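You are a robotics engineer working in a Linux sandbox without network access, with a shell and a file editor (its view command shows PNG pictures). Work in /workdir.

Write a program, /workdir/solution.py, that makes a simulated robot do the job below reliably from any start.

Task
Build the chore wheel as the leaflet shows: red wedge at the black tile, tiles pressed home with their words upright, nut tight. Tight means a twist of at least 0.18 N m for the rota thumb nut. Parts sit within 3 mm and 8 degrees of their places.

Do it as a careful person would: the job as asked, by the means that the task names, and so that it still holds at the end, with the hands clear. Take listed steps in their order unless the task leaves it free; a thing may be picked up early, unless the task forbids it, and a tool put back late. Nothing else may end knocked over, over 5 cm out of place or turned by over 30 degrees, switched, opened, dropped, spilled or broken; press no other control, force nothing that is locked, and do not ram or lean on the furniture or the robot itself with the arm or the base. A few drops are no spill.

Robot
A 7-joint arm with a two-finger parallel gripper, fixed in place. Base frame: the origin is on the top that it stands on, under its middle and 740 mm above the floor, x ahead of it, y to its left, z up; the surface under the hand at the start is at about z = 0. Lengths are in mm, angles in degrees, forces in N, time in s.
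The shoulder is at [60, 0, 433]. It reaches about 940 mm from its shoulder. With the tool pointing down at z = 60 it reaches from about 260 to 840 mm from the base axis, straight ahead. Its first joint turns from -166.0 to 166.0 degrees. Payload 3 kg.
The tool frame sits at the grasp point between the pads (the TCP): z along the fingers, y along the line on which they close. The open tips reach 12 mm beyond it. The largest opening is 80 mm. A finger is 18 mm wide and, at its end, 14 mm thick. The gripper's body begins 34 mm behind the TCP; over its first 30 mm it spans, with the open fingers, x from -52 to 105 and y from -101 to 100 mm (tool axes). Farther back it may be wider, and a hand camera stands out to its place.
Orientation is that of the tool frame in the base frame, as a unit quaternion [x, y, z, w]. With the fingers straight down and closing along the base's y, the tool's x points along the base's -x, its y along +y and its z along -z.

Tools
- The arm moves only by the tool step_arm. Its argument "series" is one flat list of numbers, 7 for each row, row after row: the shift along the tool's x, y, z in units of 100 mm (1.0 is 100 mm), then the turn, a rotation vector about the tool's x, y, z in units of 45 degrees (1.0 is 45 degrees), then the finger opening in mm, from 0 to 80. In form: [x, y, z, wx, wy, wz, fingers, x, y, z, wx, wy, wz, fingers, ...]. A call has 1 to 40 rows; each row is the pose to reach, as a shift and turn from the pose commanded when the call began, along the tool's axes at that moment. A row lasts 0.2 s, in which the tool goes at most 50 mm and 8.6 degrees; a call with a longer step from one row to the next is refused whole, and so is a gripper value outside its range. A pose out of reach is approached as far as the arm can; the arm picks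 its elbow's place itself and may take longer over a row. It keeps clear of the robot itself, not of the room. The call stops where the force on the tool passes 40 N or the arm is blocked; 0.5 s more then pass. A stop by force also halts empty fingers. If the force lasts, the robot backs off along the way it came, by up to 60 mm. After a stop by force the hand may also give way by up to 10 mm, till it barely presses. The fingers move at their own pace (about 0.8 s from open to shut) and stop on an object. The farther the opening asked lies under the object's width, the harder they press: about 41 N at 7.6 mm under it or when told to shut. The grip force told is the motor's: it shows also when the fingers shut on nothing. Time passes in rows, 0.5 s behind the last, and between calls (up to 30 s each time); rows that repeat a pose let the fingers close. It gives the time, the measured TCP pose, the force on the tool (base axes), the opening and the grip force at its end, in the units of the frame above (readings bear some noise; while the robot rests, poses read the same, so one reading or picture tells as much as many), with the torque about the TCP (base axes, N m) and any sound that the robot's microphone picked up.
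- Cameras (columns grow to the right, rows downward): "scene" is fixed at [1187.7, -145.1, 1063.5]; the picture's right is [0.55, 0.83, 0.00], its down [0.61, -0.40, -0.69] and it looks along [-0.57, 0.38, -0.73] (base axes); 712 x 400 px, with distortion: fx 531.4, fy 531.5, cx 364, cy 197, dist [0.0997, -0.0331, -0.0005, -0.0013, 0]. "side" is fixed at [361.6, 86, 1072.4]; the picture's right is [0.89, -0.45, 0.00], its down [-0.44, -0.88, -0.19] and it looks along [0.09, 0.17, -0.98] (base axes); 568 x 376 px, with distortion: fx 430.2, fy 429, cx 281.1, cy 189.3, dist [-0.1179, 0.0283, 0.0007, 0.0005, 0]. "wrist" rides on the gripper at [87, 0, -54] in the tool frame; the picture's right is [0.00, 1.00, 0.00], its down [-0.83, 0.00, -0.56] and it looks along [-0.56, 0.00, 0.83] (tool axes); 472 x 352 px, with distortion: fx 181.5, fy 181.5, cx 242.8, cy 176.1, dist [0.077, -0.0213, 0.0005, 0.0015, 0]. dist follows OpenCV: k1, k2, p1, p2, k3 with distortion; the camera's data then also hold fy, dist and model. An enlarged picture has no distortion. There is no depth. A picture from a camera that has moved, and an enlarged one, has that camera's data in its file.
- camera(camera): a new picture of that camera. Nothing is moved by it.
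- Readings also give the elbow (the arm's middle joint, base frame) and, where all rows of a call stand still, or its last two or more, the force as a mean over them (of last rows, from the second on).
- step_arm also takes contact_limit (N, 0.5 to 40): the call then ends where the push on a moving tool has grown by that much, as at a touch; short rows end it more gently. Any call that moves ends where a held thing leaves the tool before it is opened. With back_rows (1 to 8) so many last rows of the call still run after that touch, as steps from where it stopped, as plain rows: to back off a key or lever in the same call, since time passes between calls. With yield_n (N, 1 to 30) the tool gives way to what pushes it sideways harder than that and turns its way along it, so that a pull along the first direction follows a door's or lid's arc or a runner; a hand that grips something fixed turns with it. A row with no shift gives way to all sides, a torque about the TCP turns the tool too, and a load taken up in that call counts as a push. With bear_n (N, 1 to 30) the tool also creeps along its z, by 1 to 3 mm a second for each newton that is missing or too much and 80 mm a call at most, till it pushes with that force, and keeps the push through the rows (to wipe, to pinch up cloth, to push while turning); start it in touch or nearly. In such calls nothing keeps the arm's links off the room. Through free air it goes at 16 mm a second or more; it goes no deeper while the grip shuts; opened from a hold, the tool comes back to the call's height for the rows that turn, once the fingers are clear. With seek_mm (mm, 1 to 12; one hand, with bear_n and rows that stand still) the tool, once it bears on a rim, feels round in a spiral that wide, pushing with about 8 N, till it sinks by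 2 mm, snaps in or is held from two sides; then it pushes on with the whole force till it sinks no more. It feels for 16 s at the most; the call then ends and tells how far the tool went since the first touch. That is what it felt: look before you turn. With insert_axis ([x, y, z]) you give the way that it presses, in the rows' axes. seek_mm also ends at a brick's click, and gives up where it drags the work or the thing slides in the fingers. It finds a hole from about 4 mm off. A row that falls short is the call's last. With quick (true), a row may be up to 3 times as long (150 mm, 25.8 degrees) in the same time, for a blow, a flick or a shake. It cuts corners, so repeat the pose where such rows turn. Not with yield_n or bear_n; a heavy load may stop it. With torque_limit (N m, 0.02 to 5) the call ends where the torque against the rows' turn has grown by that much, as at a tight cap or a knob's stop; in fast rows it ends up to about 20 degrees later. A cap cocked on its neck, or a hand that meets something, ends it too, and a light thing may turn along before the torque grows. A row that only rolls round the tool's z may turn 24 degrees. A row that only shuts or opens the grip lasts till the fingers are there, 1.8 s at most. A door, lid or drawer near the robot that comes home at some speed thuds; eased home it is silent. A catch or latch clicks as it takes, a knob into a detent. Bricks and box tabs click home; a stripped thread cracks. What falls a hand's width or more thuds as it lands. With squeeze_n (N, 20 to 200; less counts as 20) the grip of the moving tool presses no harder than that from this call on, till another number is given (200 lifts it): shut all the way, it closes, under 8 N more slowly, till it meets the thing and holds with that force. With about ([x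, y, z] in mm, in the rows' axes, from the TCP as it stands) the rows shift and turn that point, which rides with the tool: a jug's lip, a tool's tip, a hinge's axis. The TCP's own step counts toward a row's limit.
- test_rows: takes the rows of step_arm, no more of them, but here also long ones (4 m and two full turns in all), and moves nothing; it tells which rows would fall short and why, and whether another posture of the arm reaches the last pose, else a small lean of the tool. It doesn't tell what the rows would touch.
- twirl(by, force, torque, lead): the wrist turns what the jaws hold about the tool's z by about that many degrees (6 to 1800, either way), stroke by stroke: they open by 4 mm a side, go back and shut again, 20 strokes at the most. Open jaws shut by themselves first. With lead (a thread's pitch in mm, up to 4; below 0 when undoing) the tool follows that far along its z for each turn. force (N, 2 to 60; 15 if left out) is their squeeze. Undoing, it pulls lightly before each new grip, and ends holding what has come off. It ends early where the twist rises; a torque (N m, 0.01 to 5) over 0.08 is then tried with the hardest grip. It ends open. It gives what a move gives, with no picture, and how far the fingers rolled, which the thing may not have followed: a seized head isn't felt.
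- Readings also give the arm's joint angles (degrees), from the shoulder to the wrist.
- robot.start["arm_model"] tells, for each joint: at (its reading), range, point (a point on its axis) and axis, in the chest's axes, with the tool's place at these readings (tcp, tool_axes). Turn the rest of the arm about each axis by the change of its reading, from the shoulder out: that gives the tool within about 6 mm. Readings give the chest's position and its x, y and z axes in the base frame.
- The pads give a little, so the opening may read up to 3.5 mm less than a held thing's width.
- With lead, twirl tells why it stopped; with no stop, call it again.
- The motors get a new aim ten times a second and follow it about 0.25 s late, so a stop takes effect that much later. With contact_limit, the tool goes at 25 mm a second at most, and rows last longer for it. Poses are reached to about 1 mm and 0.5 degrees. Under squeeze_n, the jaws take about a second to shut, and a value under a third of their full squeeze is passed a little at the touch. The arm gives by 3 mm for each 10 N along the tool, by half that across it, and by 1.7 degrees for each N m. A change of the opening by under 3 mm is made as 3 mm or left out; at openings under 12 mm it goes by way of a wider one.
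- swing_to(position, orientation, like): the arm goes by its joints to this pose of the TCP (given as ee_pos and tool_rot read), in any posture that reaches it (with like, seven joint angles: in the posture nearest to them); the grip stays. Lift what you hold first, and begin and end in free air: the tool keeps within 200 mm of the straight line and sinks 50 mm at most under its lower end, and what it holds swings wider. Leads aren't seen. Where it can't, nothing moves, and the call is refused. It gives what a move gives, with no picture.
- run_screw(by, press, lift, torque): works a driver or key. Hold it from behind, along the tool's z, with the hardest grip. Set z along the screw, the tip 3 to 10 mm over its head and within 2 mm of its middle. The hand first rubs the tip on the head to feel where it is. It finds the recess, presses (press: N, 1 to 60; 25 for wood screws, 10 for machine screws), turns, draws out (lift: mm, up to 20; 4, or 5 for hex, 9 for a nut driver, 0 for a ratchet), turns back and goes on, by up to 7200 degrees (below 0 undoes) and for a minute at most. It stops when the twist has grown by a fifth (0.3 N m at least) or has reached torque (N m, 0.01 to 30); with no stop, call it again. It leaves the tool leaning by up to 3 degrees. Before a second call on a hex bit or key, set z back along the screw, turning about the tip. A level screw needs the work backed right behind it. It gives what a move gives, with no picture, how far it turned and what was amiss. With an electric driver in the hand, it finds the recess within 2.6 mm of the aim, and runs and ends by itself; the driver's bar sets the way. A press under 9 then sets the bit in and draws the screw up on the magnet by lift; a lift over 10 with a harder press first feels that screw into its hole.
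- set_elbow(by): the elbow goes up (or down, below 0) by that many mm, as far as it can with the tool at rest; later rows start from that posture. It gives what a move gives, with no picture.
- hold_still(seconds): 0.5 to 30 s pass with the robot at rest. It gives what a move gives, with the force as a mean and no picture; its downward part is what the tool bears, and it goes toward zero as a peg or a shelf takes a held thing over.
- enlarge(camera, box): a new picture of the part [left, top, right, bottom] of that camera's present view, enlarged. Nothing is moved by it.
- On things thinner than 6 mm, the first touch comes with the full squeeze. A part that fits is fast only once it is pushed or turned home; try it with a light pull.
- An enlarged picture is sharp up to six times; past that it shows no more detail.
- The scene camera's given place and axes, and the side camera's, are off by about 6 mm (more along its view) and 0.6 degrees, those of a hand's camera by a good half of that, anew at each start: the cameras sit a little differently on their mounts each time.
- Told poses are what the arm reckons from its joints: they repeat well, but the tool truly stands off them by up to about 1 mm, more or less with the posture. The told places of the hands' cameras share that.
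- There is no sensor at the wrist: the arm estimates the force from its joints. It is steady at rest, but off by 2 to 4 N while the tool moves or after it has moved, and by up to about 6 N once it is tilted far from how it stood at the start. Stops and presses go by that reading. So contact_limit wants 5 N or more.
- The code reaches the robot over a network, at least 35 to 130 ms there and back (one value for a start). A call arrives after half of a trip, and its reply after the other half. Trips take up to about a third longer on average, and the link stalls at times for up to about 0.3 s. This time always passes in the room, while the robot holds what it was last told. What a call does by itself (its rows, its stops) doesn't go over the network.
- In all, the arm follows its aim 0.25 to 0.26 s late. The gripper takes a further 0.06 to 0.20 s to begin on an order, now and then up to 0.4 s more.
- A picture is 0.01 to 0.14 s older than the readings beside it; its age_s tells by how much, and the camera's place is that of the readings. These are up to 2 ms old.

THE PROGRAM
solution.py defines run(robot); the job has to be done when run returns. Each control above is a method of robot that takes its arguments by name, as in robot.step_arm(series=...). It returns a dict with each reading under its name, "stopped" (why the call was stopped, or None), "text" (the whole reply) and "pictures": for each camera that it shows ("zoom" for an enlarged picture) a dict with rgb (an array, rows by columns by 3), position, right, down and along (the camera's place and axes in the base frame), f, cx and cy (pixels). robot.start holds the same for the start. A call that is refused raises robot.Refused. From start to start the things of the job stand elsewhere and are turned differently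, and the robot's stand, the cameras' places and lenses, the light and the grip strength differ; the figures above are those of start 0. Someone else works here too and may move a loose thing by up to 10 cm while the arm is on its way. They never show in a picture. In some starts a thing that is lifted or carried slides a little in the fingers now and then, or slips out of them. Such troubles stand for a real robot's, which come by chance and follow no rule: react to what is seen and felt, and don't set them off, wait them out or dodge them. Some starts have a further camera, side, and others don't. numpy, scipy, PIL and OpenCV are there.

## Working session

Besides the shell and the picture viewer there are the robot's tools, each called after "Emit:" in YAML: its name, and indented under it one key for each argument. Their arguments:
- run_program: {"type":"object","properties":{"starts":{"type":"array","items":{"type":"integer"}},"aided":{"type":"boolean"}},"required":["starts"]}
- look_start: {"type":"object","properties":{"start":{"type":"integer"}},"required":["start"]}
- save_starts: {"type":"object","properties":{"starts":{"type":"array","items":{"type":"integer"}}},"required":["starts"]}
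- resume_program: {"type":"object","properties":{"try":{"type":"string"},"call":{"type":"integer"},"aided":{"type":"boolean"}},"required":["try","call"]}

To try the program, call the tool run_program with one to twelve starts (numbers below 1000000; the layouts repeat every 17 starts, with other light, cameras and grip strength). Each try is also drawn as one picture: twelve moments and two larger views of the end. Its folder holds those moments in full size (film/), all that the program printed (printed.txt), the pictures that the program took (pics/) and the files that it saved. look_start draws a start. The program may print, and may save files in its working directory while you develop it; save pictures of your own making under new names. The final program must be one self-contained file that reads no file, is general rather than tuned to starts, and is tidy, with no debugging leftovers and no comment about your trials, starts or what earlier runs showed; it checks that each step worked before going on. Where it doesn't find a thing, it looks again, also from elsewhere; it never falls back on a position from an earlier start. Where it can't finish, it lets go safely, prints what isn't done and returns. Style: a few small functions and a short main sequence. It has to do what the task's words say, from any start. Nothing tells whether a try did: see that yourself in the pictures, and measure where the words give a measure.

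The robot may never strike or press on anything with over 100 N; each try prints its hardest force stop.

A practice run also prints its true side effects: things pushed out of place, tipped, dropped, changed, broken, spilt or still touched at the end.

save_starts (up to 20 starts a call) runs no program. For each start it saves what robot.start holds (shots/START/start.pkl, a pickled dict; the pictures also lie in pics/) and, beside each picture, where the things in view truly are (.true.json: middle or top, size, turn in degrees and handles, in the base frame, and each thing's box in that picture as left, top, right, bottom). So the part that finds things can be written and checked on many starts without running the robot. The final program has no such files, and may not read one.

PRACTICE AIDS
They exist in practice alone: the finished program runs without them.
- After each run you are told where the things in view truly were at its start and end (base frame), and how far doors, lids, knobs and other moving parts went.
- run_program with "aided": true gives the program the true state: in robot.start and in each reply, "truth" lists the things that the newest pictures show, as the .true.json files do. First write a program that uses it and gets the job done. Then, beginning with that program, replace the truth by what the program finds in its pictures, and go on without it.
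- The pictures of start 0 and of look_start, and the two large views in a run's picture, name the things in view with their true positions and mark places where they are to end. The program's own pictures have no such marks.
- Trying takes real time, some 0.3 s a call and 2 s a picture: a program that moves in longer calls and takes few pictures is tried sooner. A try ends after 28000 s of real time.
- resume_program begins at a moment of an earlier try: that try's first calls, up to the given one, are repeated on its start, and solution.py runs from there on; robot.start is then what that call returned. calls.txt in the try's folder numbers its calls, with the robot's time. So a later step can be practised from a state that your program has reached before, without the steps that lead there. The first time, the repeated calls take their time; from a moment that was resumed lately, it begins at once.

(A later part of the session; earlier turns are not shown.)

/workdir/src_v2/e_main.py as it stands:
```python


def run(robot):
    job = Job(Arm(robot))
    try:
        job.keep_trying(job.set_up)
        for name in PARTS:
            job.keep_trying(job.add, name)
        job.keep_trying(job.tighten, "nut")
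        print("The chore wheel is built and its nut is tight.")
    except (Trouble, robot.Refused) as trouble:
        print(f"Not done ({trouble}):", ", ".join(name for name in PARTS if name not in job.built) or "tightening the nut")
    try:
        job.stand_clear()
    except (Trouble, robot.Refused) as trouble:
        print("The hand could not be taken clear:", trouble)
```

```bash
cd /workdir && cat src/a_geom.py src/a2_parts.py
```

```text
"""Builds the chore wheel: tiles, spacer, disc, wedges, hub cap and thumb nut, in that order.

Poses are 4 x 4 matrices in the base frame (mm, degrees). A part's own frame lies in the
middle of its underside, z up; the board's lies under its stud, a wedge's on the wheel's axis.
"""
import contextlib

import cv2
import numpy as np
from numpy.linalg import inv, norm
from scipy import ndimage
from scipy.spatial.transform import Rotation


class Trouble(Exception):
    """A step did not go as it should."""


# ---------------------------------------------------------------- poses

def frame(place=(0, 0, 0), axes=np.eye(3)):
    pose = np.eye(4)
    pose[:3, :3], pose[:3, 3] = axes, place
    return pose


def at(x=0, y=0, z=0, yaw=0):
    return frame((x, y, z), Rotation.from_euler("z", yaw, degrees=True).as_matrix())


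def twist(six):
    """The pose for a shift and a rotation vector."""
    return frame(six[:3], Rotation.from_rotvec(six[3:], degrees=True).as_matrix())


def untwist(pose):
    return np.r_[pose[:3, 3], Rotation.from_matrix(pose[:3, :3]).as_rotvec(degrees=True)]


def tool_at(place, yaw, lean=0):
    """The tool pointing down; it leans, with its camera on the upper side, towards yaw."""
    return frame(place, Rotation.from_euler("ZY", [yaw, 180 + lean], degrees=True).as_matrix())


def apply(pose, points):
    return points @ pose[:3, :3].T + pose[:3, 3]


def between(a, b, share):
    return a @ twist(untwist(inv(a) @ b) * share)


def gap(a, b):
    """Distance and angle between two poses."""
    six = untwist(inv(a) @ b)
    return norm(six[:3]), norm(six[3:])


def wrap(angle, period=360):
    return (angle + period / 2) % period - period / 2


def yaw_of(pose):
    return np.degrees(np.arctan2(-pose[0, 1], pose[1, 1]))


def tilt_of(pose):
    return np.degrees(np.arccos(min(1, abs(pose[2, 2]))))


# ---------------------------------------------------------------- shapes

def circle(radius, x=0, y=0, corners=36):
    angles = np.arange(corners) * 2 * np.pi / corners
    return np.c_[x + radius * np.cos(angles), y + radius * np.sin(angles)]


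def oblong(width, depth, x=0, y=0, rounding=0):
    signs = np.array([[1, 1], [-1, 1], [-1, -1], [1, -1]])
    corners = signs * [width / 2 - rounding, depth / 2 - rounding] + [x, y]
    if not rounding:
        return corners
    ring = circle(rounding, corners=12)
    return np.array([corners[k] + ring[(3 * k + j) % 12] for k in range(4) for j in range(4)])


def side_normals(outline):
    sides = np.roll(outline, -1, 0) - outline
    return np.c_[sides[:, 1], -sides[:, 0], np.zeros(len(sides))] / norm(sides, axis=1)[:, None]


class Shape:
    """Convex prisms, and points along the edges that a camera can see of them.

    An edge point holds its place, its direction, the normals of the two faces that meet
    there, whether it shows while both of them face the camera, and the size of its bevel.
    """

    def __init__(self, bevel=0):
        self.solids, self.edges, self.bevel = [], np.zeros((0, 14)), bevel

    def solid(self, outline, low, high):
        normals = side_normals(outline)
        self.solids.append((np.vstack([normals, [0, 0, 1], [0, 0, -1]]),
                            np.r_[(normals[:, :2] * outline).sum(1), high, -low]))
        return self

    def line(self, a, b, face, other, step, crease=False):
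        count = max(1, round(norm(b - a) / step))
        points = a + (np.arange(count)[:, None] + 0.5) / count * (b - a)
        rest = np.r_[(b - a) / norm(b - a), face, other, crease, self.bevel * (np.dot(face, other) < 0.3)]
        self.edges = np.vstack([self.edges, np.c_[points, np.tile(rest, (count, 1))]])

    def rim(self, outline, z, up, step=2, hole=False, crease=False):
        normals = side_normals(outline) * (-1 if hole else 1)
        for a, b, normal in zip(outline, np.roll(outline, -1, 0), normals):
            self.line(np.r_[a, z], np.r_[b, z], normal, [0, 0, up], step, crease)
        return self

    def prism(self, outline, low, high, step=2, crease=True):
        normals = side_normals(outline)
        for k, corner in enumerate(outline):
            self.line(np.r_[corner, low], np.r_[corner, high], normals[k], normals[k - 1], step)
        self.rim(outline, high, 1, step, crease=crease).rim(outline, low, -1, step)
        return self.solid(outline, low, high)

    def add(self, other, pose):
        for normals, offsets in other.solids:
            normals = normals @ pose[:3, :3].T
            self.solids.append((normals, offsets + normals @ pose[:3, 3]))
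        vectors = [other.edges[:, k:k + 3] @ pose[:3, :3].T for k in (3, 6, 9)]
        moved = np.column_stack([apply(pose, other.edges[:, :3]), *vectors, other.edges[:, 12:]])
        self.edges = np.vstack([self.edges, moved])
        return self

    def distance(self, points):
        """About how far the nearest of the points is from the shape; below 0 inside it."""
        return min((points @ normals.T - offsets).max(1).min() for normals, offsets in self.solids)

    def hides(self, points, eye, margin):
        hidden = np.zeros(len(points), bool)
        for normals, offsets in self.solids:
            slope = (eye - points) @ normals.T
            cut = (offsets + margin - points @ normals.T) / np.where(abs(slope) < 1e-9, 1e-9, slope)
            enters = np.where(slope <= -1e-9, cut, 0).max(1).clip(0)
            hidden |= enters < np.where(slope > -1e-9, cut, 1).min(1).clip(None, 1)
        return hidden

    def edges_seen_from(self, eye):
        """The places and directions of the edge points that show from there."""
        points, directions, face, other, crease, bevel = np.split(self.edges, [3, 6, 9, 12, 13], axis=1)
        first, second = (((eye - points) * normal).sum(1, keepdims=True) for normal in (face, other))
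        shown = ((first * second < 0) | (first > 0) & (crease > 0))[:, 0]
        shown[shown] = ~self.hides(points[shown], eye, -0.3)
        inward = np.where(first * second > 0, (face + other) / 2, np.where(abs(first) > abs(second), face, other))
        return (points - bevel * inward)[shown], directions[shown]


BOARD_TOP, SOCKET_TOP, STUD_TOP = 18, 24, 82
SOCKETS = {"purple tile": (-94, -70), "green tile": (94, -70), "black tile": (0, 97)}
KNOB_RADIUS = 35.5


def board_shape():
    shape = Shape().prism(oblong(263.4, 243.4, 0, 20, 14), 0, BOARD_TOP, 7, crease=False)
    for x, y in SOCKETS.values():
        for outline, hole in ((oblong(62.1, 30, x, y), False), (oblong(57.3, 25.5, x, y), True)):
            shape.rim(outline, SOCKET_TOP, 1, 3, hole).rim(outline, BOARD_TOP, -1, 3, hole)
        for side in (-1, 1):
            shape.solid(oblong(62.1, 2.25, x, y + side * 13.875), BOARD_TOP, SOCKET_TOP)
            shape.solid(oblong(2.4, 30, x + side * 29.85, y), BOARD_TOP, SOCKET_TOP)
    return shape.prism(circle(3.75, corners=24), BOARD_TOP, STUD_TOP - 0.5, 1.5, crease=False)


def disc_shape():
    shape = Shape().rim(circle(70, corners=72), 11.3, 1, 6, crease=True)
    shape.rim(circle(70, corners=72), 0, -1, 6).solid(circle(70), 0, 5.8)
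    shape.rim(circle(66.2, corners=72), 11.3, 1, 6, hole=True, crease=True)
    for yaw in (0, 120, 240):
        shape.prism(oblong(3, 52, 0, -40) @ at(yaw=yaw)[:2, :2].T, 5.8, 11.2, 3)
    shape.prism(circle(14.05, corners=24), 5.8, 38.2)
    return shape.rim(circle(4.25, corners=16), 38.2, 1, hole=True, crease=True)


def wedge_shape():
    angles = np.radians(np.linspace(31.3, 148.7, 13))
    outline = np.vstack([65.55 * np.c_[np.cos(angles), np.sin(angles)], [-22.8, 14.85], [22.8, 14.85]])
    return Shape().prism(outline, 0, 10).prism(circle(6.6, 0, KNOB_RADIUS, 20), 10, 26)


def round_shape(radius, height, hole=0):
    shape = Shape().prism(circle(radius), 0, height)
    return shape.rim(circle(hole, corners=24), height, 1, hole=True, crease=True) if hole else shape


def hand_boxes(opening):
    """Fingers, palm, back plate, camera and wrist: width, depth, x, y, low, high in tool axes."""
    fingers = [box for side in (-1, 1) for box in (
        (18, 14.5, 0, side * (opening / 2 + 7.25), -6, 12),
        (20, 14, 0, side * (opening / 2 + 14), -14, -6),
        (21, 16, 0, side * (opening / 2 + 19), -34, -14))]
    return fingers + [(42, 200, 0, 0, -55, -34), (62, 204, 0, 0, -130, -55), (24, 38, -40, 0, -98, -58),
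                      (16, 30, 82, 0, -84, -57), (24, 30, 101, 0, -78, -46), (92, 92, 0, 0, -290, -130)]


def hand_points(opening):
    grids = []
    for width, depth, x, y, low, high in hand_boxes(opening):
        spans = (x - width / 2, x + width / 2), (y - depth / 2, y + depth / 2), (low, high)
        step = 4.5 if depth < 20 else 12 if low > -140 else 40
        ticks = [np.linspace(a, b, int((b - a) / step) + 2) for a, b in spans]
        grids.append(np.stack(np.meshgrid(*ticks), -1).reshape(-1, 3))
    return np.vstack(grids)


def hand_shape(opening):
    shape = Shape()
    for width, depth, x, y, low, high in hand_boxes(opening)[:7]:
        shape.solid(oblong(width, depth, x, y), low, high)
    return shape


SHOULDER = np.array([60, 0])
STAND = Shape().solid(oblong(347, 347, -26.5, 43.5), 68, 100).solid(circle(72, *SHOULDER, 16), 100, 500)
LEAFLET = Shape().add(Shape().solid(oblong(560, 200, 0, 100), 0, 310), twist([0, 165, 0, -29, 0, 0]))


# ---------------------------------------------------------------- the kit

class Look:
    """How a thing looks from above: its shape, the height of its face, its colour (hue, how far that
    may stray, least and most saturation), the turn after which it is the same again (0 for any),
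    and the word on its face with the height of the letters."""

    def __init__(self, shape, face, colour, period=360, word=None):
        self.shape, self.face, self.colour, self.period, self.word = shape, face, colour, period, word

    def corners(self, margin=0):
        points = self.shape.edges[:, :3]
        spans = zip(points.min(0) - margin, points.max(0) + margin)
        return np.stack(np.meshgrid(*spans), -1).reshape(-1, 3)


class Part(Look):
    """seat: its place on the board; entry: how far above that it begins to fit; tips: how high above
    its underside the finger tips stay; grips: (yaw, width) pairs; handle: where it is gripped;
    rest: how far above its seat it stops till it is pressed or screwed home."""

    def __init__(self, look, seat, entry, tips, grips, handle=(0, 0), rest=0):
        super().__init__(*look)
        self.seat, self.entry, self.tips, self.grips, self.handle, self.rest = seat, entry, tips, grips, handle, rest


def all_round(width, step=15):
    return [(yaw, width) for yaw in range(0, 360, step)]


def tile(name, colour, word):
    look = Shape(0.55).prism(oblong(56, 24), 0, 18, 1.5), 18, colour, 360, word
    return Part(look, at(*SOCKETS[name], BOARD_TOP), 6, 9.5, [(90, 56), (270, 56), (0, 24), (180, 24)], rest=2)


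def wedge(yaw, colour):
    grips = [(turn, 13) for turn in (90, 270, 65, 115, 245, 295)]
    return Part((wedge_shape(), 10, colour), at(z=33, yaw=yaw), 6, 12, grips, (0, KNOB_RADIUS))


def grey(saturation):
    return 0, 180, 0, saturation


BOARD = Look(board_shape(), BOARD_TOP, grey(0.42))
NUT_SHAPE = Shape().rim(circle(14), 16, 1, crease=True).solid(circle(14), 5, 16)
NUT_SHAPE.prism(circle(14.6), 5, 15.3, crease=False).prism(circle(8), 0, 5, 6)
PARTS = {
    "purple tile": tile("purple tile", (270, 30, 0.25, 1), ("BATH", 12.5)),
    "green tile": tile("green tile", (112, 35, 0.3, 1), ("FLOORS", 8.3)),
    "black tile": tile("black tile", grey(0.5), ("BINS", 14)),
    "spacer": Part((round_shape(20.1, 10, 4.35), 10, grey(0.35), 0), at(z=BOARD_TOP), 64, 1.5, all_round(40)),
    "disc": Part((disc_shape(), 11.3, (32, 14, 0.45, 1), 120), at(z=28), 54, 20, all_round(28, 30)),
    "blue wedge": wedge(120, (211, 18, 0.5, 1)),
    "yellow wedge": wedge(-120, (50, 12, 0.65, 1)),
    "red wedge": wedge(0, (2, 16, 0.5, 1)),
    "cap": Part((round_shape(21.5, 26, 4.4), 26, (44, 16, 0.4, 1), 0), at(z=45), 21, 16.5, all_round(43)),
    "nut": Part((NUT_SHAPE, 16, grey(0.45), 0), at(z=71), 11, 4, all_round(30), rest=7.6),
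}
```

```bash
cd /workdir && cat src/b_vision.py src/b2_find.py
```

```text
# ---------------------------------------------------------------- pictures

def project(picture, points):
    """Pixels of points given in the camera's axes; far off the picture for those out of its sight."""
    x, y = (points[..., k] / np.maximum(points[..., 2], 1e-3) for k in (0, 1))
    square = x * x + y * y
    k1, k2, p1, p2, k3 = picture.get("dist", np.zeros(5))
    gain = 1 + k1 * square + k2 * square ** 2 + k3 * square ** 3
    u = x * gain + 2 * p1 * x * y + p2 * (square + 2 * x * x)
    v = y * gain + 2 * p2 * x * y + p1 * (square + 2 * y * y)
    pixels = np.stack([picture["f"] * u + picture["cx"], picture.get("fy", picture["f"]) * v + picture["cy"]], -1)
    return np.where((square < 2.9)[..., None], pixels, 3000 * np.sign(np.stack([x, y], -1)))


def sample(image, pixels):
    return cv2.remap(image, pixels.astype(np.float32), None, cv2.INTER_LINEAR, borderMode=cv2.BORDER_REPLICATE)


class View:
    """A picture with its camera, and the hand (a shape and its pose) where that is in the way."""

    def __init__(self, picture, hand=()):
        self.picture, self.rgb, self.hand = picture, picture["rgb"], list(hand)
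        self.pose = frame(picture["position"], np.array([picture[k] for k in ("right", "down", "along")]).T)
        smooth = cv2.GaussianBlur(16 * np.sqrt(self.rgb.astype(np.float32) + 4), (0, 0), 1)
        self.slopes = [cv2.Sobel(smooth, cv2.CV_32F, k, 1 - k) / 8 for k in (1, 0)]
        self.grain = np.median(norm(self.slopes[0], axis=2))

    def pixels(self, points, pose=np.eye(4)):
        return project(self.picture, apply(inv(self.pose) @ pose, points))

    def shows(self, pixels, border=4):
        return ((pixels > border) & (pixels < np.array(self.rgb.shape[1::-1]) - 1 - border)).all(-1)

    def outline(self, shape, pose, blockers):
        """The shape's edge points that are in sight, and the way across each edge in the picture."""
        eye = inv(pose) @ self.pose[:, 3]
        points, directions = shape.edges_seen_from(eye[:3])
        pixels = self.pixels(points, pose)
        seen = self.shows(pixels)
        for other, place in list(blockers) + self.hand:
            local = inv(place) @ pose
            seen[seen] = ~other.hides(apply(local, points[seen]), (local @ eye)[:3], 0.3)
        along = (self.pixels(points + 0.1 * directions, pose) - pixels)[seen]
        return points[seen], along[:, ::-1] * [1, -1] / (norm(along, axis=1)[:, None] + 1e-9)

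    def edges_across(self, pixels, across, half):
        """On lines across the pixels: how clear an edge lies at each step (0 to 1), and just where."""
        steps = np.arange(-half - 1, half + 2)
        probes = pixels[:, None] + steps[:, None] * across[:, None]
        along = (across[:, ::-1] * [1, -1])[:, None]
        slope = sum(sample(self.slopes[k], probes + side * along) * across[:, k, None, None].astype(np.float32)
                    for k in (0, 1) for side in (-2.5, 0, 2.5)) / 3
        strength = norm(slope, axis=2)
        sharp = norm(slope - 0.8 * ndimage.median_filter(slope, (1, 11, 1)), axis=2)[:, 1:-1]
        before, middle, after = strength[:, :-2], strength[:, 1:-1], strength[:, 2:]
        merit = (middle >= before) * (middle > after) * sharp ** 2 / (sharp ** 2 + (2.5 * self.grain + 0.5) ** 2)
        return merit, steps[1:-1] + (0.5 * (before - after) / (before - 2 * middle + after - 1e-9)).clip(-0.5, 0.5)


def best_change(merit, slope, values, spreads, share, sharpest):
    """The change of the values that moves most edge points onto edges: a swarm search."""
    chance, half = np.random.default_rng(0), merit.shape[1] // 2
    rows = np.arange(len(merit)) * merit.shape[1]
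    kept = np.zeros((1, len(values)))
    for stage, blur in enumerate(np.geomspace(max(half / 7, 1.5), max(sharpest, 1), 5)):
        hill = -0.5 * (np.arange(-int(2 * blur), int(2 * blur) + 1)[None] / blur) ** 2
        eased = ndimage.grey_dilation(merit, structure=0.6 * hill).ravel()
        jitter = chance.normal(size=(1500, len(values))) * spreads * share * 0.45 ** stage
        tried = np.vstack([kept, kept[np.arange(1500) % len(kept)] + jitter])
        steps = (tried.astype(np.float32) @ slope.T.astype(np.float32) + (half + 0.5)).astype(int)
        score = 60 * eased[rows + steps.clip(0, 2 * half)].mean(1) - 0.5 * (((values + tried) / spreads) ** 2).sum(1)
        kept = tried[np.argsort(-score)[:50]]
    return kept[0]


def least_squares_change(merit, offsets, slope, values, spreads, weight):
    """The change that fits the nearest edges best; offsets and slope count in standard errors."""
    change = np.zeros(len(values))
    for _ in range(5):
        trust = merit * np.exp(-0.5 * ((offsets - (slope @ change)[:, None]) / 2.5) ** 2)
        nearest = np.arange(len(merit)), trust.argmax(1)
        pull = slope.T * trust[nearest] * weight / len(merit)
        change = np.linalg.solve(pull @ slope + np.diag(spreads ** -2), pull @ offsets[nearest] - values / spreads ** 2)
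    return change, trust[nearest].mean()


def fit(views, shape, poses_for, spreads, blockers=(), shares=(1, 0.3, 0, 0)):
    """The values that lay the shape's edges on those of the pictures, and how well they lie (0 to 1).

    poses_for gives the shape's pose in each view; spreads say how far each value may stray from 0.
    """
    spreads = np.asarray(spreads, float)
    values, support = np.zeros(len(spreads)), 0
    for share in shares:
        nudged = [poses_for(values + nudge) for nudge in 1e-3 * np.eye(len(values))]
        lines, slopes, errors = [], [], []
        for k, (view, pose) in enumerate(zip(views, poses_for(values))):
            points, across = view.outline(shape, pose, blockers)
            if len(points) > 10:
                pixels = view.pixels(points, pose)
                lines.append((view, pixels, across))
                slopes.append([((view.pixels(points, poses[k]) - pixels) * across).sum(1) * 1e3 for poses in nudged])
                scale = view.picture["f"] / norm(apply(pose, points) - view.pose[:3, 3], axis=1)
                errors.append(np.hypot(0.15 * scale, 0.45))
        if not lines:
            return values, 0
        slope, error = np.hstack(slopes).T, np.concatenate(errors)[:, None]
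        half = int(min(2.5 * share * np.percentile(norm(slope * spreads, axis=1), 95) + 7, 80))
        merit, offsets = map(np.vstack, zip(*(view.edges_across(*line, half) for view, *line in lines)))
        if share:
            values = values + best_change(merit, slope, values, spreads, share, 1.5 * error.mean())
        else:
            change, support = least_squares_change(merit, offsets / error, slope / error, values, spreads, 25 * len(lines))
            values = values + change
    return values, support


def refine(views, shape, guess, spreads, pivot=None, blockers=(), **options):
    """The shape's pose near the guess; it may shift along and turn about the pivot's axes."""
    pivot = guess if pivot is None else pivot

    def moved(six):
        return pivot @ twist(six) @ inv(pivot) @ guess

    six, support = fit(views, shape, lambda six: [moved(six)] * len(views), spreads, blockers, **options)
    return moved(six), support


# ---------------------------------------------------------------- finding things

def flattened(view, plane, half, step):
    """The picture laid on the plane, half pixels to each side: columns along its x, rows along its y."""
    ticks = np.arange(-half, half + 1) * step
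    points = apply(plane, np.stack(np.meshgrid(ticks, ticks, [0]), -1)[:, :, 0])
    pixels = view.pixels(points)
    seen = view.shows(pixels, 1)
    seen[seen] = ~STAND.hides(points[seen], view.pose[:3, 3], 0)
    return np.float32(sample(view.rgb, pixels)), np.float32(seen)


def edge_field(rgb):
    """For each pixel the way across its edge, as a vector at twice that angle; long at clear edges."""
    smooth = cv2.GaussianBlur(16 * np.sqrt(rgb + 4), (0, 0), 1)
    x, y = (cv2.Sobel(smooth, cv2.CV_32F, k, 1 - k) / 8 for k in (1, 0))
    field = np.stack([(x * x - y * y).sum(2), 2 * (x * y).sum(2)], -1)
    return field / ((x * x + y * y).sum(2, keepdims=True) + 8)


def tinted(rgb, colour):
    hue, stray, least, most = colour
    hsv = cv2.cvtColor(rgb, cv2.COLOR_RGB2HSV)
    glare = (hsv[..., 2] > 235) & (hsv[..., 1] < least)
    return np.float32(glare | (abs(wrap(hsv[..., 0] - hue)) <= stray) & (hsv[..., 1] >= least) & (hsv[..., 1] <= most))


def lettering(word, height, step):
    """The white word as it stands on a tile's face."""
    ink = cv2.putText(np.zeros((120, 400), np.uint8), word, (10, 90), cv2.FONT_HERSHEY_SIMPLEX, 3, 255, 14)
    x, y, width, depth = cv2.boundingRect(ink)
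    ticks = [np.arange(-round(size / step), round(size / step) + 1) * step for size in (25, 9.5)]
    pixels = np.stack(np.meshgrid(*ticks), -1) * [width / 43, -depth / height] + [x + width / 2, y + depth / 2]
    return sample(cv2.GaussianBlur(np.float32(ink), (0, 0), 3.5 * step), pixels)


def stencils(look, step):
    """The edges of a thing's face, and its area, as filters for a flattened picture."""
    edges = look.shape.edges
    x, y, _, along_x, along_y = edges[(abs(edges[:, 2] - look.face) < 0.5) & (abs(edges[:, 5]) < 0.1), :5].T
    half = int(abs(np.r_[x, y]).max() / step) + 1
    pixels = np.int32(np.round(np.c_[x, y] / step)) + half
    rim, area = np.zeros((2 * half + 1, 2 * half + 1, 2), np.float32), np.zeros((2 * half + 1,) * 2, np.float32)
    np.add.at(rim, tuple(pixels.T[::-1]), np.c_[along_y ** 2 - along_x ** 2, -2 * along_x * along_y] / len(x))
    cv2.fillConvexPoly(area, cv2.convexHull(pixels), 1)
    return rim, area / area.sum()


def matched(image, stencil, method=cv2.TM_CCORR):
    rows, columns = (size // 2 for size in stencil.shape[:2])
    return cv2.matchTemplate(cv2.copyMakeBorder(image, rows, rows, columns, columns, cv2.BORDER_CONSTANT), stencil, method)


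def likeness(rgb, look, step):
    """How well the colour, and the word if there is one, fit with the thing at each pixel (0 to 1)."""
    score = (matched(tinted(rgb, look.colour), stencils(look, step)[1]) / 0.45).clip(0, 1)
    if look.word:
        strokes = (image - cv2.GaussianBlur(image, (0, 0), 3 / step) for image in (rgb.min(2), lettering(*look.word, step)))
        score *= matched(*strokes, cv2.TM_CCOEFF_NORMED).clip(0)
    return score


def likeness_at(view, look, pose):
    rgb, _ = flattened(view, pose @ at(z=look.face), int(abs(look.corners()[:, :2]).max()) + 4, 1)
    middle = len(rgb) // 2
    return likeness(rgb, look, 1)[middle - 3:middle + 4, middle - 3:middle + 4].max()


def sightings(view, look, middle, reach, step):
    """Scores and poses, the best first, of what may be the thing, upright near the middle and on its level."""
    half, rim, found = int(reach / step), stencils(look, step)[0], []
    flat, seen = flattened(view, at(*middle[:2], middle[2] + look.face), half, step)
    for yaw in np.arange(0, look.period or 1, 3 if look is BOARD else 5):
        turn = cv2.getRotationMatrix2D((half, half), float(yaw), 1)
        rgb, inside = (cv2.warpAffine(image, turn, seen.shape) for image in (flat, seen))
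        score = 1 if look.word else matched(edge_field(rgb) * cv2.erode(inside, None, iterations=2)[..., None], rim)
        score = score * likeness(rgb, look, step) * inside
        peaks = np.argwhere((score == ndimage.maximum_filter(score, 9)) & (score > 0.6 * score.max() + 0.02))
        found += [(score[y, x], at(*middle, yaw) @ at((x - half) * step, (y - half) * step)) for y, x in peaks]
    kept = []
    for score, pose in sorted(found, key=lambda pair: -pair[0])[:200]:
        if len(kept) < 4 and all(gap(pose, other)[0] > 20 for _, other in kept):
            kept.append((score, pose))
    return kept
```

```bash
cd /workdir && cat src/c_arm.py src/e_main.py; cat src/z_log.py; cat v.py
```

```text
# ---------------------------------------------------------------- the arm

OVERLOOK, SIGHT = 300, 230
PITCH, SNUG, TIGHT = 1.25, 0.15, 0.22


def raised(pose, by):
    return at(z=by) @ pose


def backed(pose, by):
    return pose @ at(z=-by)


def polar(pose):
    """Radius, bearing and height about the shoulder, and the tool's yaw within the wrist's range."""
    x, y = pose[:2, 3] - SHOULDER
    bearing = np.degrees(np.arctan2(y, x))
    return np.array([np.hypot(x, y), bearing, pose[2, 3], bearing + 45 + wrap(yaw_of(pose) - bearing - 45)])


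def straight(start, *goals, step=30):
    way = [start]
    for goal in goals:
        distance, angle = gap(way[-1], goal)
        count = int(max(distance / step, angle / 7)) + 1
        way += [between(way[-1], goal, k / count) for k in range(1, count + 1)]
    return way[1:]


def arc(a, b):
    """An eased way round the robot's base from a to b."""
    start, end = polar(a), polar(b)
    leans = [frame(axes=(at(yaw=-yaw_of(pose)) @ pose)[:3, :3]) for pose in (a, b)]
    turn = abs(end[3] - start[3]) + gap(*leans)[1]
    count = int(max(gap(a, b)[0] / 24, turn / 5.2)) + 2
    way = []
    for time in np.arange(1, count + 1) / count:
        share = time - 0.4 * np.sin(2 * np.pi * time) / (2 * np.pi)
        radius, bearing, height, yaw = start + share * (end - start)
        way.append(at(*SHOULDER + radius * at(yaw=bearing)[:2, 0], height, yaw) @ between(*leans, share))
    return way


def way_up(pose, height):
    """Up from a pose near the table, and out from whatever the tool leans under."""
    way = [raised(pose, 10)]
    if tilt_of(pose) > 10 and STAND.distance(raised(pose, 85 - pose[2, 3])[None, :3, 3]) < 130 > pose[2, 3] + 30:
        way.append(backed(way[-1], 60))
    radius, bearing, low, _ = polar(way[-1])
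    outward = at(*max(0, 350 - radius) * at(yaw=bearing)[:2, 0] * (height > 180 and tilt_of(pose) < 10))
    return way + [raised(way[-1], max(min(height, 165) - low, 0)), outward @ raised(way[-1], max(height - low, 0))]


def route(start, goal, height=130):
    """Up to the height, or along at a high start's height, round to the goal, and down."""
    height = max(height, min(start[2, 3], OVERLOOK) if start[2, 3] > 250 else 0)
    out, back = ([pose] if pose[2, 3] > height - 25 else way_up(pose, height) for pose in (start, goal))
    return straight(start, *out) + arc(out[-1], back[-1]) + straight(*back[::-1], goal)


class Arm:
    """Moves in the base frame, and pictures of the hand's camera."""

    def __init__(self, robot):
        self.robot, self.opening, self.heard = robot, 80, ""
        self.read(robot.start)
        self.aim = self.pose
        self.lens = robot.start["pictures"]["wrist"]
        self.camera = inv(self.pose) @ View(self.lens).pose

    def read(self, reply):
        self.reply, self.width = reply, reply["width"]
        self.pose = frame(reply["ee_pos"], Rotation.from_quat(reply["tool_rot"]).as_matrix())
        self.heard += "".join(line for line in reply["text"].splitlines() if line.startswith("heard"))
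        return reply

    def rows(self, way):
        series, last = [], np.zeros(3)
        for pose in way:
            six = untwist(inv(self.aim) @ pose)
            axis = six[3:] / (norm(six[3:]) + 1e-9)
            last = min((six[3:] + turn * axis for turn in (0, -360, 360)), key=lambda same: norm(same - last))
            series += [*(six[:3] / 100).tolist(), *(last / 45).tolist(), float(self.opening)]
        return series

    def reaches(self, way):
        kept = way[::-max(3, len(way) // 40 + 1)][::-1]
        try:
            return "every row is in reach" in self.robot.test_rows(series=self.rows(kept))["text"]
        except self.robot.Refused:
            return False

    def follow(self, way, settle=3, **options):
        """Runs through the poses and lets the arm settle; tells why it stopped early, if it did."""
        poses = straight(self.aim, *way, step=45) + way[-1:] * settle
        for first in range(0, len(poses), 40):
            part = poses[first:first + 40]
            stopped = self.read(self.robot.step_arm(series=self.rows(part), **options))["stopped"]
            short = "out of reach" in self.reply["text"]
            self.aim = self.pose if stopped or short or "bear_n" in options else part[-1]
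            if stopped and "left the tool" in stopped:
                raise Trouble("it slipped out of the fingers")
            if stopped or short:
                return stopped

    def go(self, way, within=3):
        """A move through free air."""
        for _ in range(3):
            stopped = self.follow(way)
            if stopped:
                raise Trouble(stopped)
            self.aim = between(self.aim, self.pose, 1 if gap(self.aim, self.pose)[0] > 1.2 else 0.4)
            miss = gap(self.pose, way[-1])[0]
            if miss < within:
                return
            way = way[np.argmin([sum(gap(self.pose, pose)) for pose in way]) + 2:] or way[-1:]
        if miss > 4:
            raise Trouble("the arm fell short")

    def feel(self, target, step=3, limit=7):
        """Goes straight towards the target, slowly, till it is there or a touch holds it up."""
        for _ in range(6):
            before = self.pose
            stopped = self.follow(straight(self.aim, target, step=step), settle=0, contact_limit=limit)
            if not stopped or gap(before, self.pose)[0] < 1:
                break

    def grip(self, opening, **options):
        self.opening = min(opening, 80)
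        self.follow([self.aim], settle=1, **options)

    def travel(self, goal, height=130, within=3):
        self.go(route(self.aim, goal, height), within)

    def unwind(self):
        """Rises, and swings wrist and elbow back into their easy posture, with the tool pointing down."""
        self.go(straight(self.aim, *way_up(self.aim, 165)), within=25)
        radius, bearing, height, _ = polar(self.aim)
        goal = tool_at((*SHOULDER + np.clip(radius, 320, 620) * at(yaw=bearing)[:2, 0], min(height, 220)), bearing)
        turn = Rotation.from_matrix(goal[:3, :3]).as_quat()
        with contextlib.suppress(self.robot.Refused):
            self.read(self.robot.swing_to(position=goal[:3, 3].tolist(), orientation=turn.tolist(),
                                          like=[float(bearing), 15, 0, 140, 0, 25, 0]))
            self.aim = self.pose

    def twirl(self, by, torque):
        """Turns the nut in the jaws; tells whether the twist has risen to the torque."""
        self.read(self.robot.twirl(by=by, force=15, torque=torque, lead=PITCH))
        self.aim, self.opening = self.pose, self.width
        return "rose to the torque" in self.reply["text"]

    def overlook(self, spot, side=0):
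        """A picture of the table round the spot from high above, or None if the arm cannot get there."""
        stances = [(0, 28), (80, 28), (150, 28), (-70, 28)]
        for turn, lean in stances[side % 4:] + stances[:side % 4] + [(0, 0)]:
            tool = tool_at((0, 0, 0), polar(frame(spot))[1] + turn, lean)
            eye = tool @ self.camera
            sight = eye[:3, :3] @ [0, -0.15, 1]
            tool[:3, 3] = spot + sight / sight[2] * (OVERLOOK - spot[2] + eye[2, 3]) - eye[:3, 3]
            if STAND.distance(apply(tool, hand_points(80))) > 40 and self.reaches(route(self.aim, tool, OVERLOOK)):
                self.travel(tool, OVERLOOK, within=10)
                return self.look(spot + np.c_[circle(SIGHT, corners=8), np.zeros(8)])

    def look(self, points=None):
        """An enlarged picture of the hand's camera that takes in the points, or nearly all it sees."""
        size = np.array(self.lens["rgb"].shape[1::-1])
        low, high = np.zeros(2), size * [1, 0.84]
        if points is not None:
            pixels = project(self.lens, apply(inv(self.pose @ self.camera), points))
            low, high = pixels.min(0).clip(0, size), pixels.max(0).clip(0, size)
        half = size * np.clip(((high - low) / size).max(), 1 / 6, 0.84) / 2
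        middle = ((low + high) / 2).clip(half, size - half)
        reply = self.robot.enlarge(camera="wrist", box=[int(v) for v in (*middle - half, *middle + half)])
        view = View(reply["pictures"]["zoom"], [(hand_shape(self.width + 2.5), self.pose), (STAND, np.eye(4))])
        view.pose = self.pose @ self.camera
        return view


def run(robot):
    job = Job(Arm(robot))
    try:
        job.keep_trying(job.set_up)
        job.build()
        job.keep_trying(job.tighten, "nut")
        print("The chore wheel is built and its nut is tight.")
    except (Trouble, robot.Refused) as trouble:
        print(f"Not done ({trouble}):", ", ".join(job.missing()) or "tightening the nut")
    try:
        job.stand_clear()
    except (Trouble, robot.Refused) as trouble:
        print("The hand could not be taken clear:", trouble)


np.set_printoptions(precision=2,suppress=True,linewidth=200)
import pickle, sys, builtins
def _log(*a,file=None):
    builtins.print(*a,file=file or open('log.txt','a'))
def print(*a):
    builtins.print(*a); _log('!!',*a)
_n=[0]; _job=[None]; _now=[None]
def _who(k=2):
    f=sys._getframe(k); out=[]
    while f and len(out)<3 and f.f_code.co_name not in ('run','keep_trying','add','build'):
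        if not f.f_code.co_name.startswith(('_','<')): out.append(f.f_code.co_name)
        f=f.f_back
    return '<'.join(out)
def _S(s): return (s.solids,s.edges)
_refine=refine
def refine(views,shape,guess,spreads,pivot=None,blockers=(),**kw):
    r=_refine(views,shape,guess,spreads,pivot,blockers,**kw); _n[0]+=1
    pv=guess if pivot is None else pivot
    def pic(p): return {**p,'rgb':cv2.imencode('.png',p['rgb'])[1]}
    pickle.dump(dict(views=[(pic(v.picture),v.pose,getattr(v,'width',80),v.hand[0][1] if v.hand else None,None) for v in views],shape=_S(shape),guess=guess,spreads=spreads,pivot=pivot,blockers=[(_S(s),p) for s,p in blockers],kw=kw,result=r),open(f'fit{_n[0]:03d}.pkl','wb'))
    _log(f'  [{_n[0]}]',_who(),untwist(inv(pv)@r[0]@inv(guess)@pv),round(r[1],2))
    return r
_look=Arm.look
def _look2(self,*a,**k):
    v=_look(self,*a,**k); v.width=self.width; return v
Arm.look=_look2
_read=Arm.read
def _read2(self,reply):
    _read(self,reply); job=_job[0]; who=_who()
    if job:
        extra=[l for l in reply['text'].split('\n') if l.split(':')[0] not in ('clock','ee_pos','tool_rot','force','wrist_torque','width','grasp_force','joint angles','elbow','chest position','chest axes','mean force') and not l.startswith('joints allow')]
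        rel=''
        if job.held is not None and _now[0]:
            part=PARTS[_now[0]]; H=at(*part.handle); rel=untwist(inv(job.seat(_now[0])@H)@self.pose@job.held@H)
        if extra or not who.startswith('follow<go') or (len(rel) and norm(rel[:2])<2 and rel[2]<part.entry+5):
            _log('   ',who.replace('follow<',''),rel if len(rel) else self.pose[:3,3],'F',reply['force'],'w',reply['width'],'j',[round(reply['joint angles'][k]) for k in (2,4,5,6)],'t',reply['clock'],' | '.join(extra)[:300].replace('the force on the tool changed by as much as was asked; the commanded pose now lies on the row\'s line, as far along as the tool got','touch'))
    return reply
Arm.read=_read2
def _wrap(cls,name,after):
    f=getattr(cls,name)
    def _g(self,*a,**k):
        if isinstance(self,World): _job[0]=self
        r=f(self,*a,**k); after(self,r,*a); return r
    setattr(cls,name,_g)
def _cg(self,r,name):
    _now[0]=name; g,w=r; _log('GRASP',name,'yaw',round(yaw_of(g)),'lean',round(tilt_of(g)),w,polar(self.loose[name]@g),'t',self.arm.reply['clock'])
_wrap(Job,'choose_grasp',_cg)
_wrap(World,'recognise',lambda s,r,name,g,d: _log('SEEN' if r else 'NOT SEEN',name,(s.last_seen[name],round(yaw_of(s.loose[name]),1),round(tilt_of(s.loose[name]),1),round(likeness_at(r,PARTS[name],s.loose[name]),2)) if r else g[:3,3]))
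_wrap(World,'find_board',lambda s,r,*a: _log('BOARD',s.board[:3,3],yaw_of(s.board),'spin',s.spin))
_wrap(World,'calibrate',lambda s,r: _log('CALIB',s.board[:3,3],yaw_of(s.board),s.arm.camera[:3,3]))
_wrap(World,'sits',lambda s,r,name,*a: (_log('SEATED' if r else 'NOT SEATED',name,'spin',round(s.spin,1),'t',s.arm.reply['clock']),_log('STATE',repr((s.board.tolist(),float(s.spin),s.arm.camera.tolist(),s.leaflet.tolist(),{k:v.tolist() for k,v in s.loose.items()})),file=open('state.txt','a'))))
_wrap(World,'wedges_sit',lambda s,r: _log('WEDGES',r,s.missing()))
_wrap(Job,'tighten',lambda s,r,n: _log('TIGHT',s.board[:3,3],round(yaw_of(s.board),1),'spin',round(s.spin,1)))
_wrap(Arm,'overlook',lambda s,r,spot,*a: _log('OVERLOOK',spot,r is not None,'t',s.reply['clock']))
# v.py run n[:view] ...   draws recorded fits
from lib import *
import sys
run=sys.argv[1]; run=int(run) if run.isdigit() else run; ims=[]
for a in sys.argv[2:]:
    n,*k=a.split(':'); d=loadfit(run,int(n))
    for v in ([d['views'][int(k[0])]] if k else d['views']):
        im=draw(v,d['shape'],d['result'][0],d['blockers'],gain=1.4); cv2.putText(im,a,(5,20),0,.7,(255,255,0),2); ims.append(im)
sheet(ims)
```

```bash
cd /workdir && python3 v.py 038_start60 19 21 22:1 23; sed -n 150,260p runs/038_start60/log.txt | cut -c1-200
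```

```text
  [59] see_held<insert<fit_in [ 0. -0.  0. -0. -0. -0.] 0
  [60] see_held<insert<fit_in [ 0. -0.  0. -0. -0. -0.] 0
  [61] see_held<insert<fit_in [ 0. -0.  0. -0. -0. -0.] 0
!! purple tile - it was not made out in the fingers
    back_out<recover [-0.25  0.25 -0.08  0.03 -0.05 -0.26] F [0.1, -0.3, -5.9] w 23.0 j [27, 81, -1, -31] t 297.9 
    feel<back_out [-0.76 -0.18 42.32 -0.11 -0.04 -0.35] F [0.6, -1.0, -0.2] w 23.0 j [22, 68, 9, -13] t 300.7 heard: pop | stopped in row 11: touch
    feel<back_out [ 0.53  0.86 81.72  0.36 -0.17 -0.32] F [0.8, -0.9, -0.9] w 23.0 j [18, 56, 17, 0] t 302.9 
    go<unwind [  0.02   0.2  109.72   0.67   0.05  -0.61] F [-0.9, 0.2, -0.7] w 23.0 j [-87, 74, 46, -9] t 306.0 out of reach, approached as far as the arm can: row 3 (row 3: the arm would meet the ro
OVERLOOK [265.61 239.97   0.  ] False t 306.0
  [62] board_spots<find_board<recover [ 2.25  4.91  0.32 -0.27  0.51  2.56] 0.8
  [63] board_spots<find_board<recover [-1.85  4.34  1.18 -0.15 -0.03 -0.09] 0.34
  [64] board_spots<find_board<recover [ 1.6  -6.67 -4.05  0.05  0.04 -0.66] 0.36
  [65] board_spots<find_board<recover [-2.2  -0.36  2.31  0.04 -0.33 -2.01] 0.34
OVERLOOK [254.25 228.91   0.  ] False t 306.0
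OVERLOOK [ 34.67 321.6   -0.  ] False t 306.0
OVERLOOK [576.65 314.87   0.  ] False t 306.0
OVERLOOK [510.   0.   0.] False t 306.0
OVERLOOK [428.62 258.11   0.  ] False t 306.0
OVERLOOK [ 428.62 -258.11    0.  ] False t 306.0
OVERLOOK [213.91 422.86   0.  ] False t 306.0
OVERLOOK [ 213.91 -422.86    0.  ] False t 306.0
!! purple tile - the board was not found
    back_out<recover [  0.11   0.01 109.72   0.46   0.06  -0.45] F [-0.9, 0.2, -0.8] w 23.0 j [-87, 74, 46, -9] t 316.1 
    feel<put_down [478.03 121.49 -12.37   0.33  -0.01  83.99] F [0.3, -1.4, -0.5] w 23.0 j [-46, 39, 56, -69] t 326.1 stopped in row 13: touch
    feel<put_down [478.15 121.32 -12.87   0.18  -0.29  83.8 ] F [0.1, -1.3, 0.1] w 23.0 j [-46, 39, 56, -69] t 327.4 stopped in row 4: touch
    grip<let_go [478.01 121.49 -12.88  -0.     0.06  83.45] F [0.4, -1.4, -0.1] w 32.9 j [-46, 38, 56, -68] t 328.6 
    let_go<put_down [647.6 305.2  34.4] F [0.8, -1.1, 0.4] w 32.9 j [-46, 38, 57, -68] t 329.4 
    grip<let_go [647.7 305.4  89.7] F [-0.6, -0.6, 0.8] w 79.6 j [-48, 36, 59, -69] t 332.2 
    unwind<recover [610.6 285.2 165.5] F [1.5, 0.0, 0.3] w 79.6 j [-1, 1, 34, -1] t 336.8 
OVERLOOK [265.61 239.97   0.  ] True t 342.4
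  [66] find_board<recover [1.39 2.99 5.25 0.01 0.18 2.46] 0.65
BOARD [261.99 235.46   0.65] 2.460205129083401 spin 0
OVERLOOK [647.19 304.73   0.  ] True t 349.0
  [67] recognise<survey<find [ 0.2   0.27  1.01 -0.    0.    0.25] 0.97
SEEN purple tile (array([646.94, 304.96,   4.01]), np.float64(85.2), np.float64(0.0), np.float32(0.84))
  [68] recognise<survey<find [ 0.19 -0.29  1.25  0.   -0.03  0.66] 0.91
SEEN green tile (array([653.72, 393.2 ,   4.25]), np.float64(85.7), np.float64(0.0), np.float32(0.85))
  [69] recognise<survey<find [2.24 0.99 0.66 0.   0.03 0.53] 0.86
SEEN blue wedge (array([537.13, 311.84,   3.66]), np.float64(-4.5), np.float64(0.0), np.float32(1.0))
  [70] recognise<survey<find [ 0.51  0.56  0.37 -0.    0.02  0.72] 0.89
SEEN black tile (array([640.85, 221.47,   3.37]), np.float64(85.7), np.float64(0.0), np.float32(0.86))
GRASP purple tile yaw 0 lean 20 24 [661.44  27.46  27.62  85.25] t 349.0
  [71] recognise<pick [ 0.15  0.09  0.64 -0.   -0.04 -0.02] 0.95
SEEN purple tile (array([646.86, 305.13,   4.65]), np.float64(85.2), np.float64(0.0), np.float32(0.81))
    feel<pick [647.5 305.3  28.3] F [0.2, -0.7, -0.2] w 35.2 j [3, -24, 52, -38] t 363.0 
    pick [647.3 305.4  28.3] F [0.3, -0.7, -0.3] w 35.2 j [3, -24, 52, -38] t 364.1 
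  [72] pick [ 0.04 -0.03 -0.04 -0.01 -0.09  0.  ] 0.93
    grip<pick [647.3 305.5  28.2] F [0.3, -0.4, -0.4] w 23.0 j [3, -24, 52, -38] t 365.4 
  [73] see_board<bring<fit_in [-6.66  4.84  3.42  0.19  0.   -2.55] 0.86
    go<bring [ 3.09 -0.1  34.56 -0.09 -0.3  -0.27] F [20.2, -2.0, 4.4] w 22.8 j [4, 85, 16, -24] t 376.3 out of reach, approached as far as the arm can: row 1 (row 1: the arm would meet the robot's bo
  [74] see_held<bring<fit_in [ 0.04 -0.22 -0.08  0.37  0.23 -1.82] 0.54
  [75] see_held<bring<fit_in [-0.16 -0.45  1.31 -0.01 11.96  0.22] 0.91
  [76] see_board<see_seat<bring [ 0.3  -2.08  1.82  0.06 -0.04  0.24] 0.97
    go<bring [-8.41 -0.66 14.18  0.01  2.68  0.16] F [1.5, -1.6, 3.5] w 22.8 j [3, 121, 10, -53] t 377.5 out of reach, approached as far as the arm can: row 2 (row 2: the arm would meet the robot's bo
    go<bring [-0.42 -0.9   8.93 -0.23  0.39 -0.04] F [-3.1, -2.8, 0.6] w 22.8 j [-1, 126, 10, -58] t 378.8 
    go<bring [ 0.14 -0.4   8.83  0.    0.04 -0.06] F [-5.1, -2.6, 1.1] w 22.8 j [-1, 128, 10, -58] t 380.2 
    feel<insert [ 0.08  0.52  0.42  0.12 -0.08  0.05] F [-5.5, 0.2, 3.5] w 22.8 j [-3, 129, 12, -60] t 382.1 
  [77] see_held<insert<fit_in [ 0.  0.  0. -0.  0.  0.] 0
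  [78] see_held<insert<fit_in [ 0.  0.  0. -0.  0.  0.] 0
  [79] see_held<insert<fit_in [ 0.  0.  0. -0.  0.  0.] 0
  [80] see_held<insert<fit_in [ 0.  0.  0. -0.  0.  0.] 0
!! purple tile - it was not made out in the fingers
!! Not done (gave up): purple tile, green tile, black tile, spacer, disc, blue wedge, yellow wedge, red wedge, cap, nut
    back_out<stand_clear [ 0.08  0.52  0.42  0.12 -0.08  0.05] F [-5.4, 0.2, 3.5] w 22.8 j [-3, 129, 12, -60] t 383.4 
    feel<back_out [ 0.2   1.55 75.62  0.12 -0.19 -0.07] F [0.9, -0.5, -0.3] w 22.8 j [16, 97, 5, -24] t 387.1 
    feel<put_down [483.07 140.84 -19.94   0.13  -0.12  85.07] F [0.6, -0.7, 1.2] w 22.8 j [-9, 3, 37, -56] t 397.0 stopped in row 13: touch
    feel<put_down [483.2  140.8  -20.14  -0.     0.25  85.06] F [0.1, -0.2, 1.0] w 22.8 j [-10, 3, 37, -56] t 398.3 stopped in row 4: touch
    grip<let_go [483.19 140.79 -20.14   0.     0.26  85.13] F [0.6, -0.3, 0.4] w 32.7 j [-10, 3, 37, -56] t 399.5 
    let_go<put_down [647.2 306.   34.2] F [0.4, -0.6, -0.4] w 32.7 j [-10, 3, 37, -56] t 400.2 
    grip<let_go [647.1 306.7  90.1] F [0.0, -0.9, 0.9] w 80.0 j [-10, 2, 40, -56] t 403.1 
    unwind<stand_clear [609.6 286.5 164.7] F [1.2, -0.5, 0.4] w 80.0 j [-1, 1, 34, -1] t 407.3 
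```

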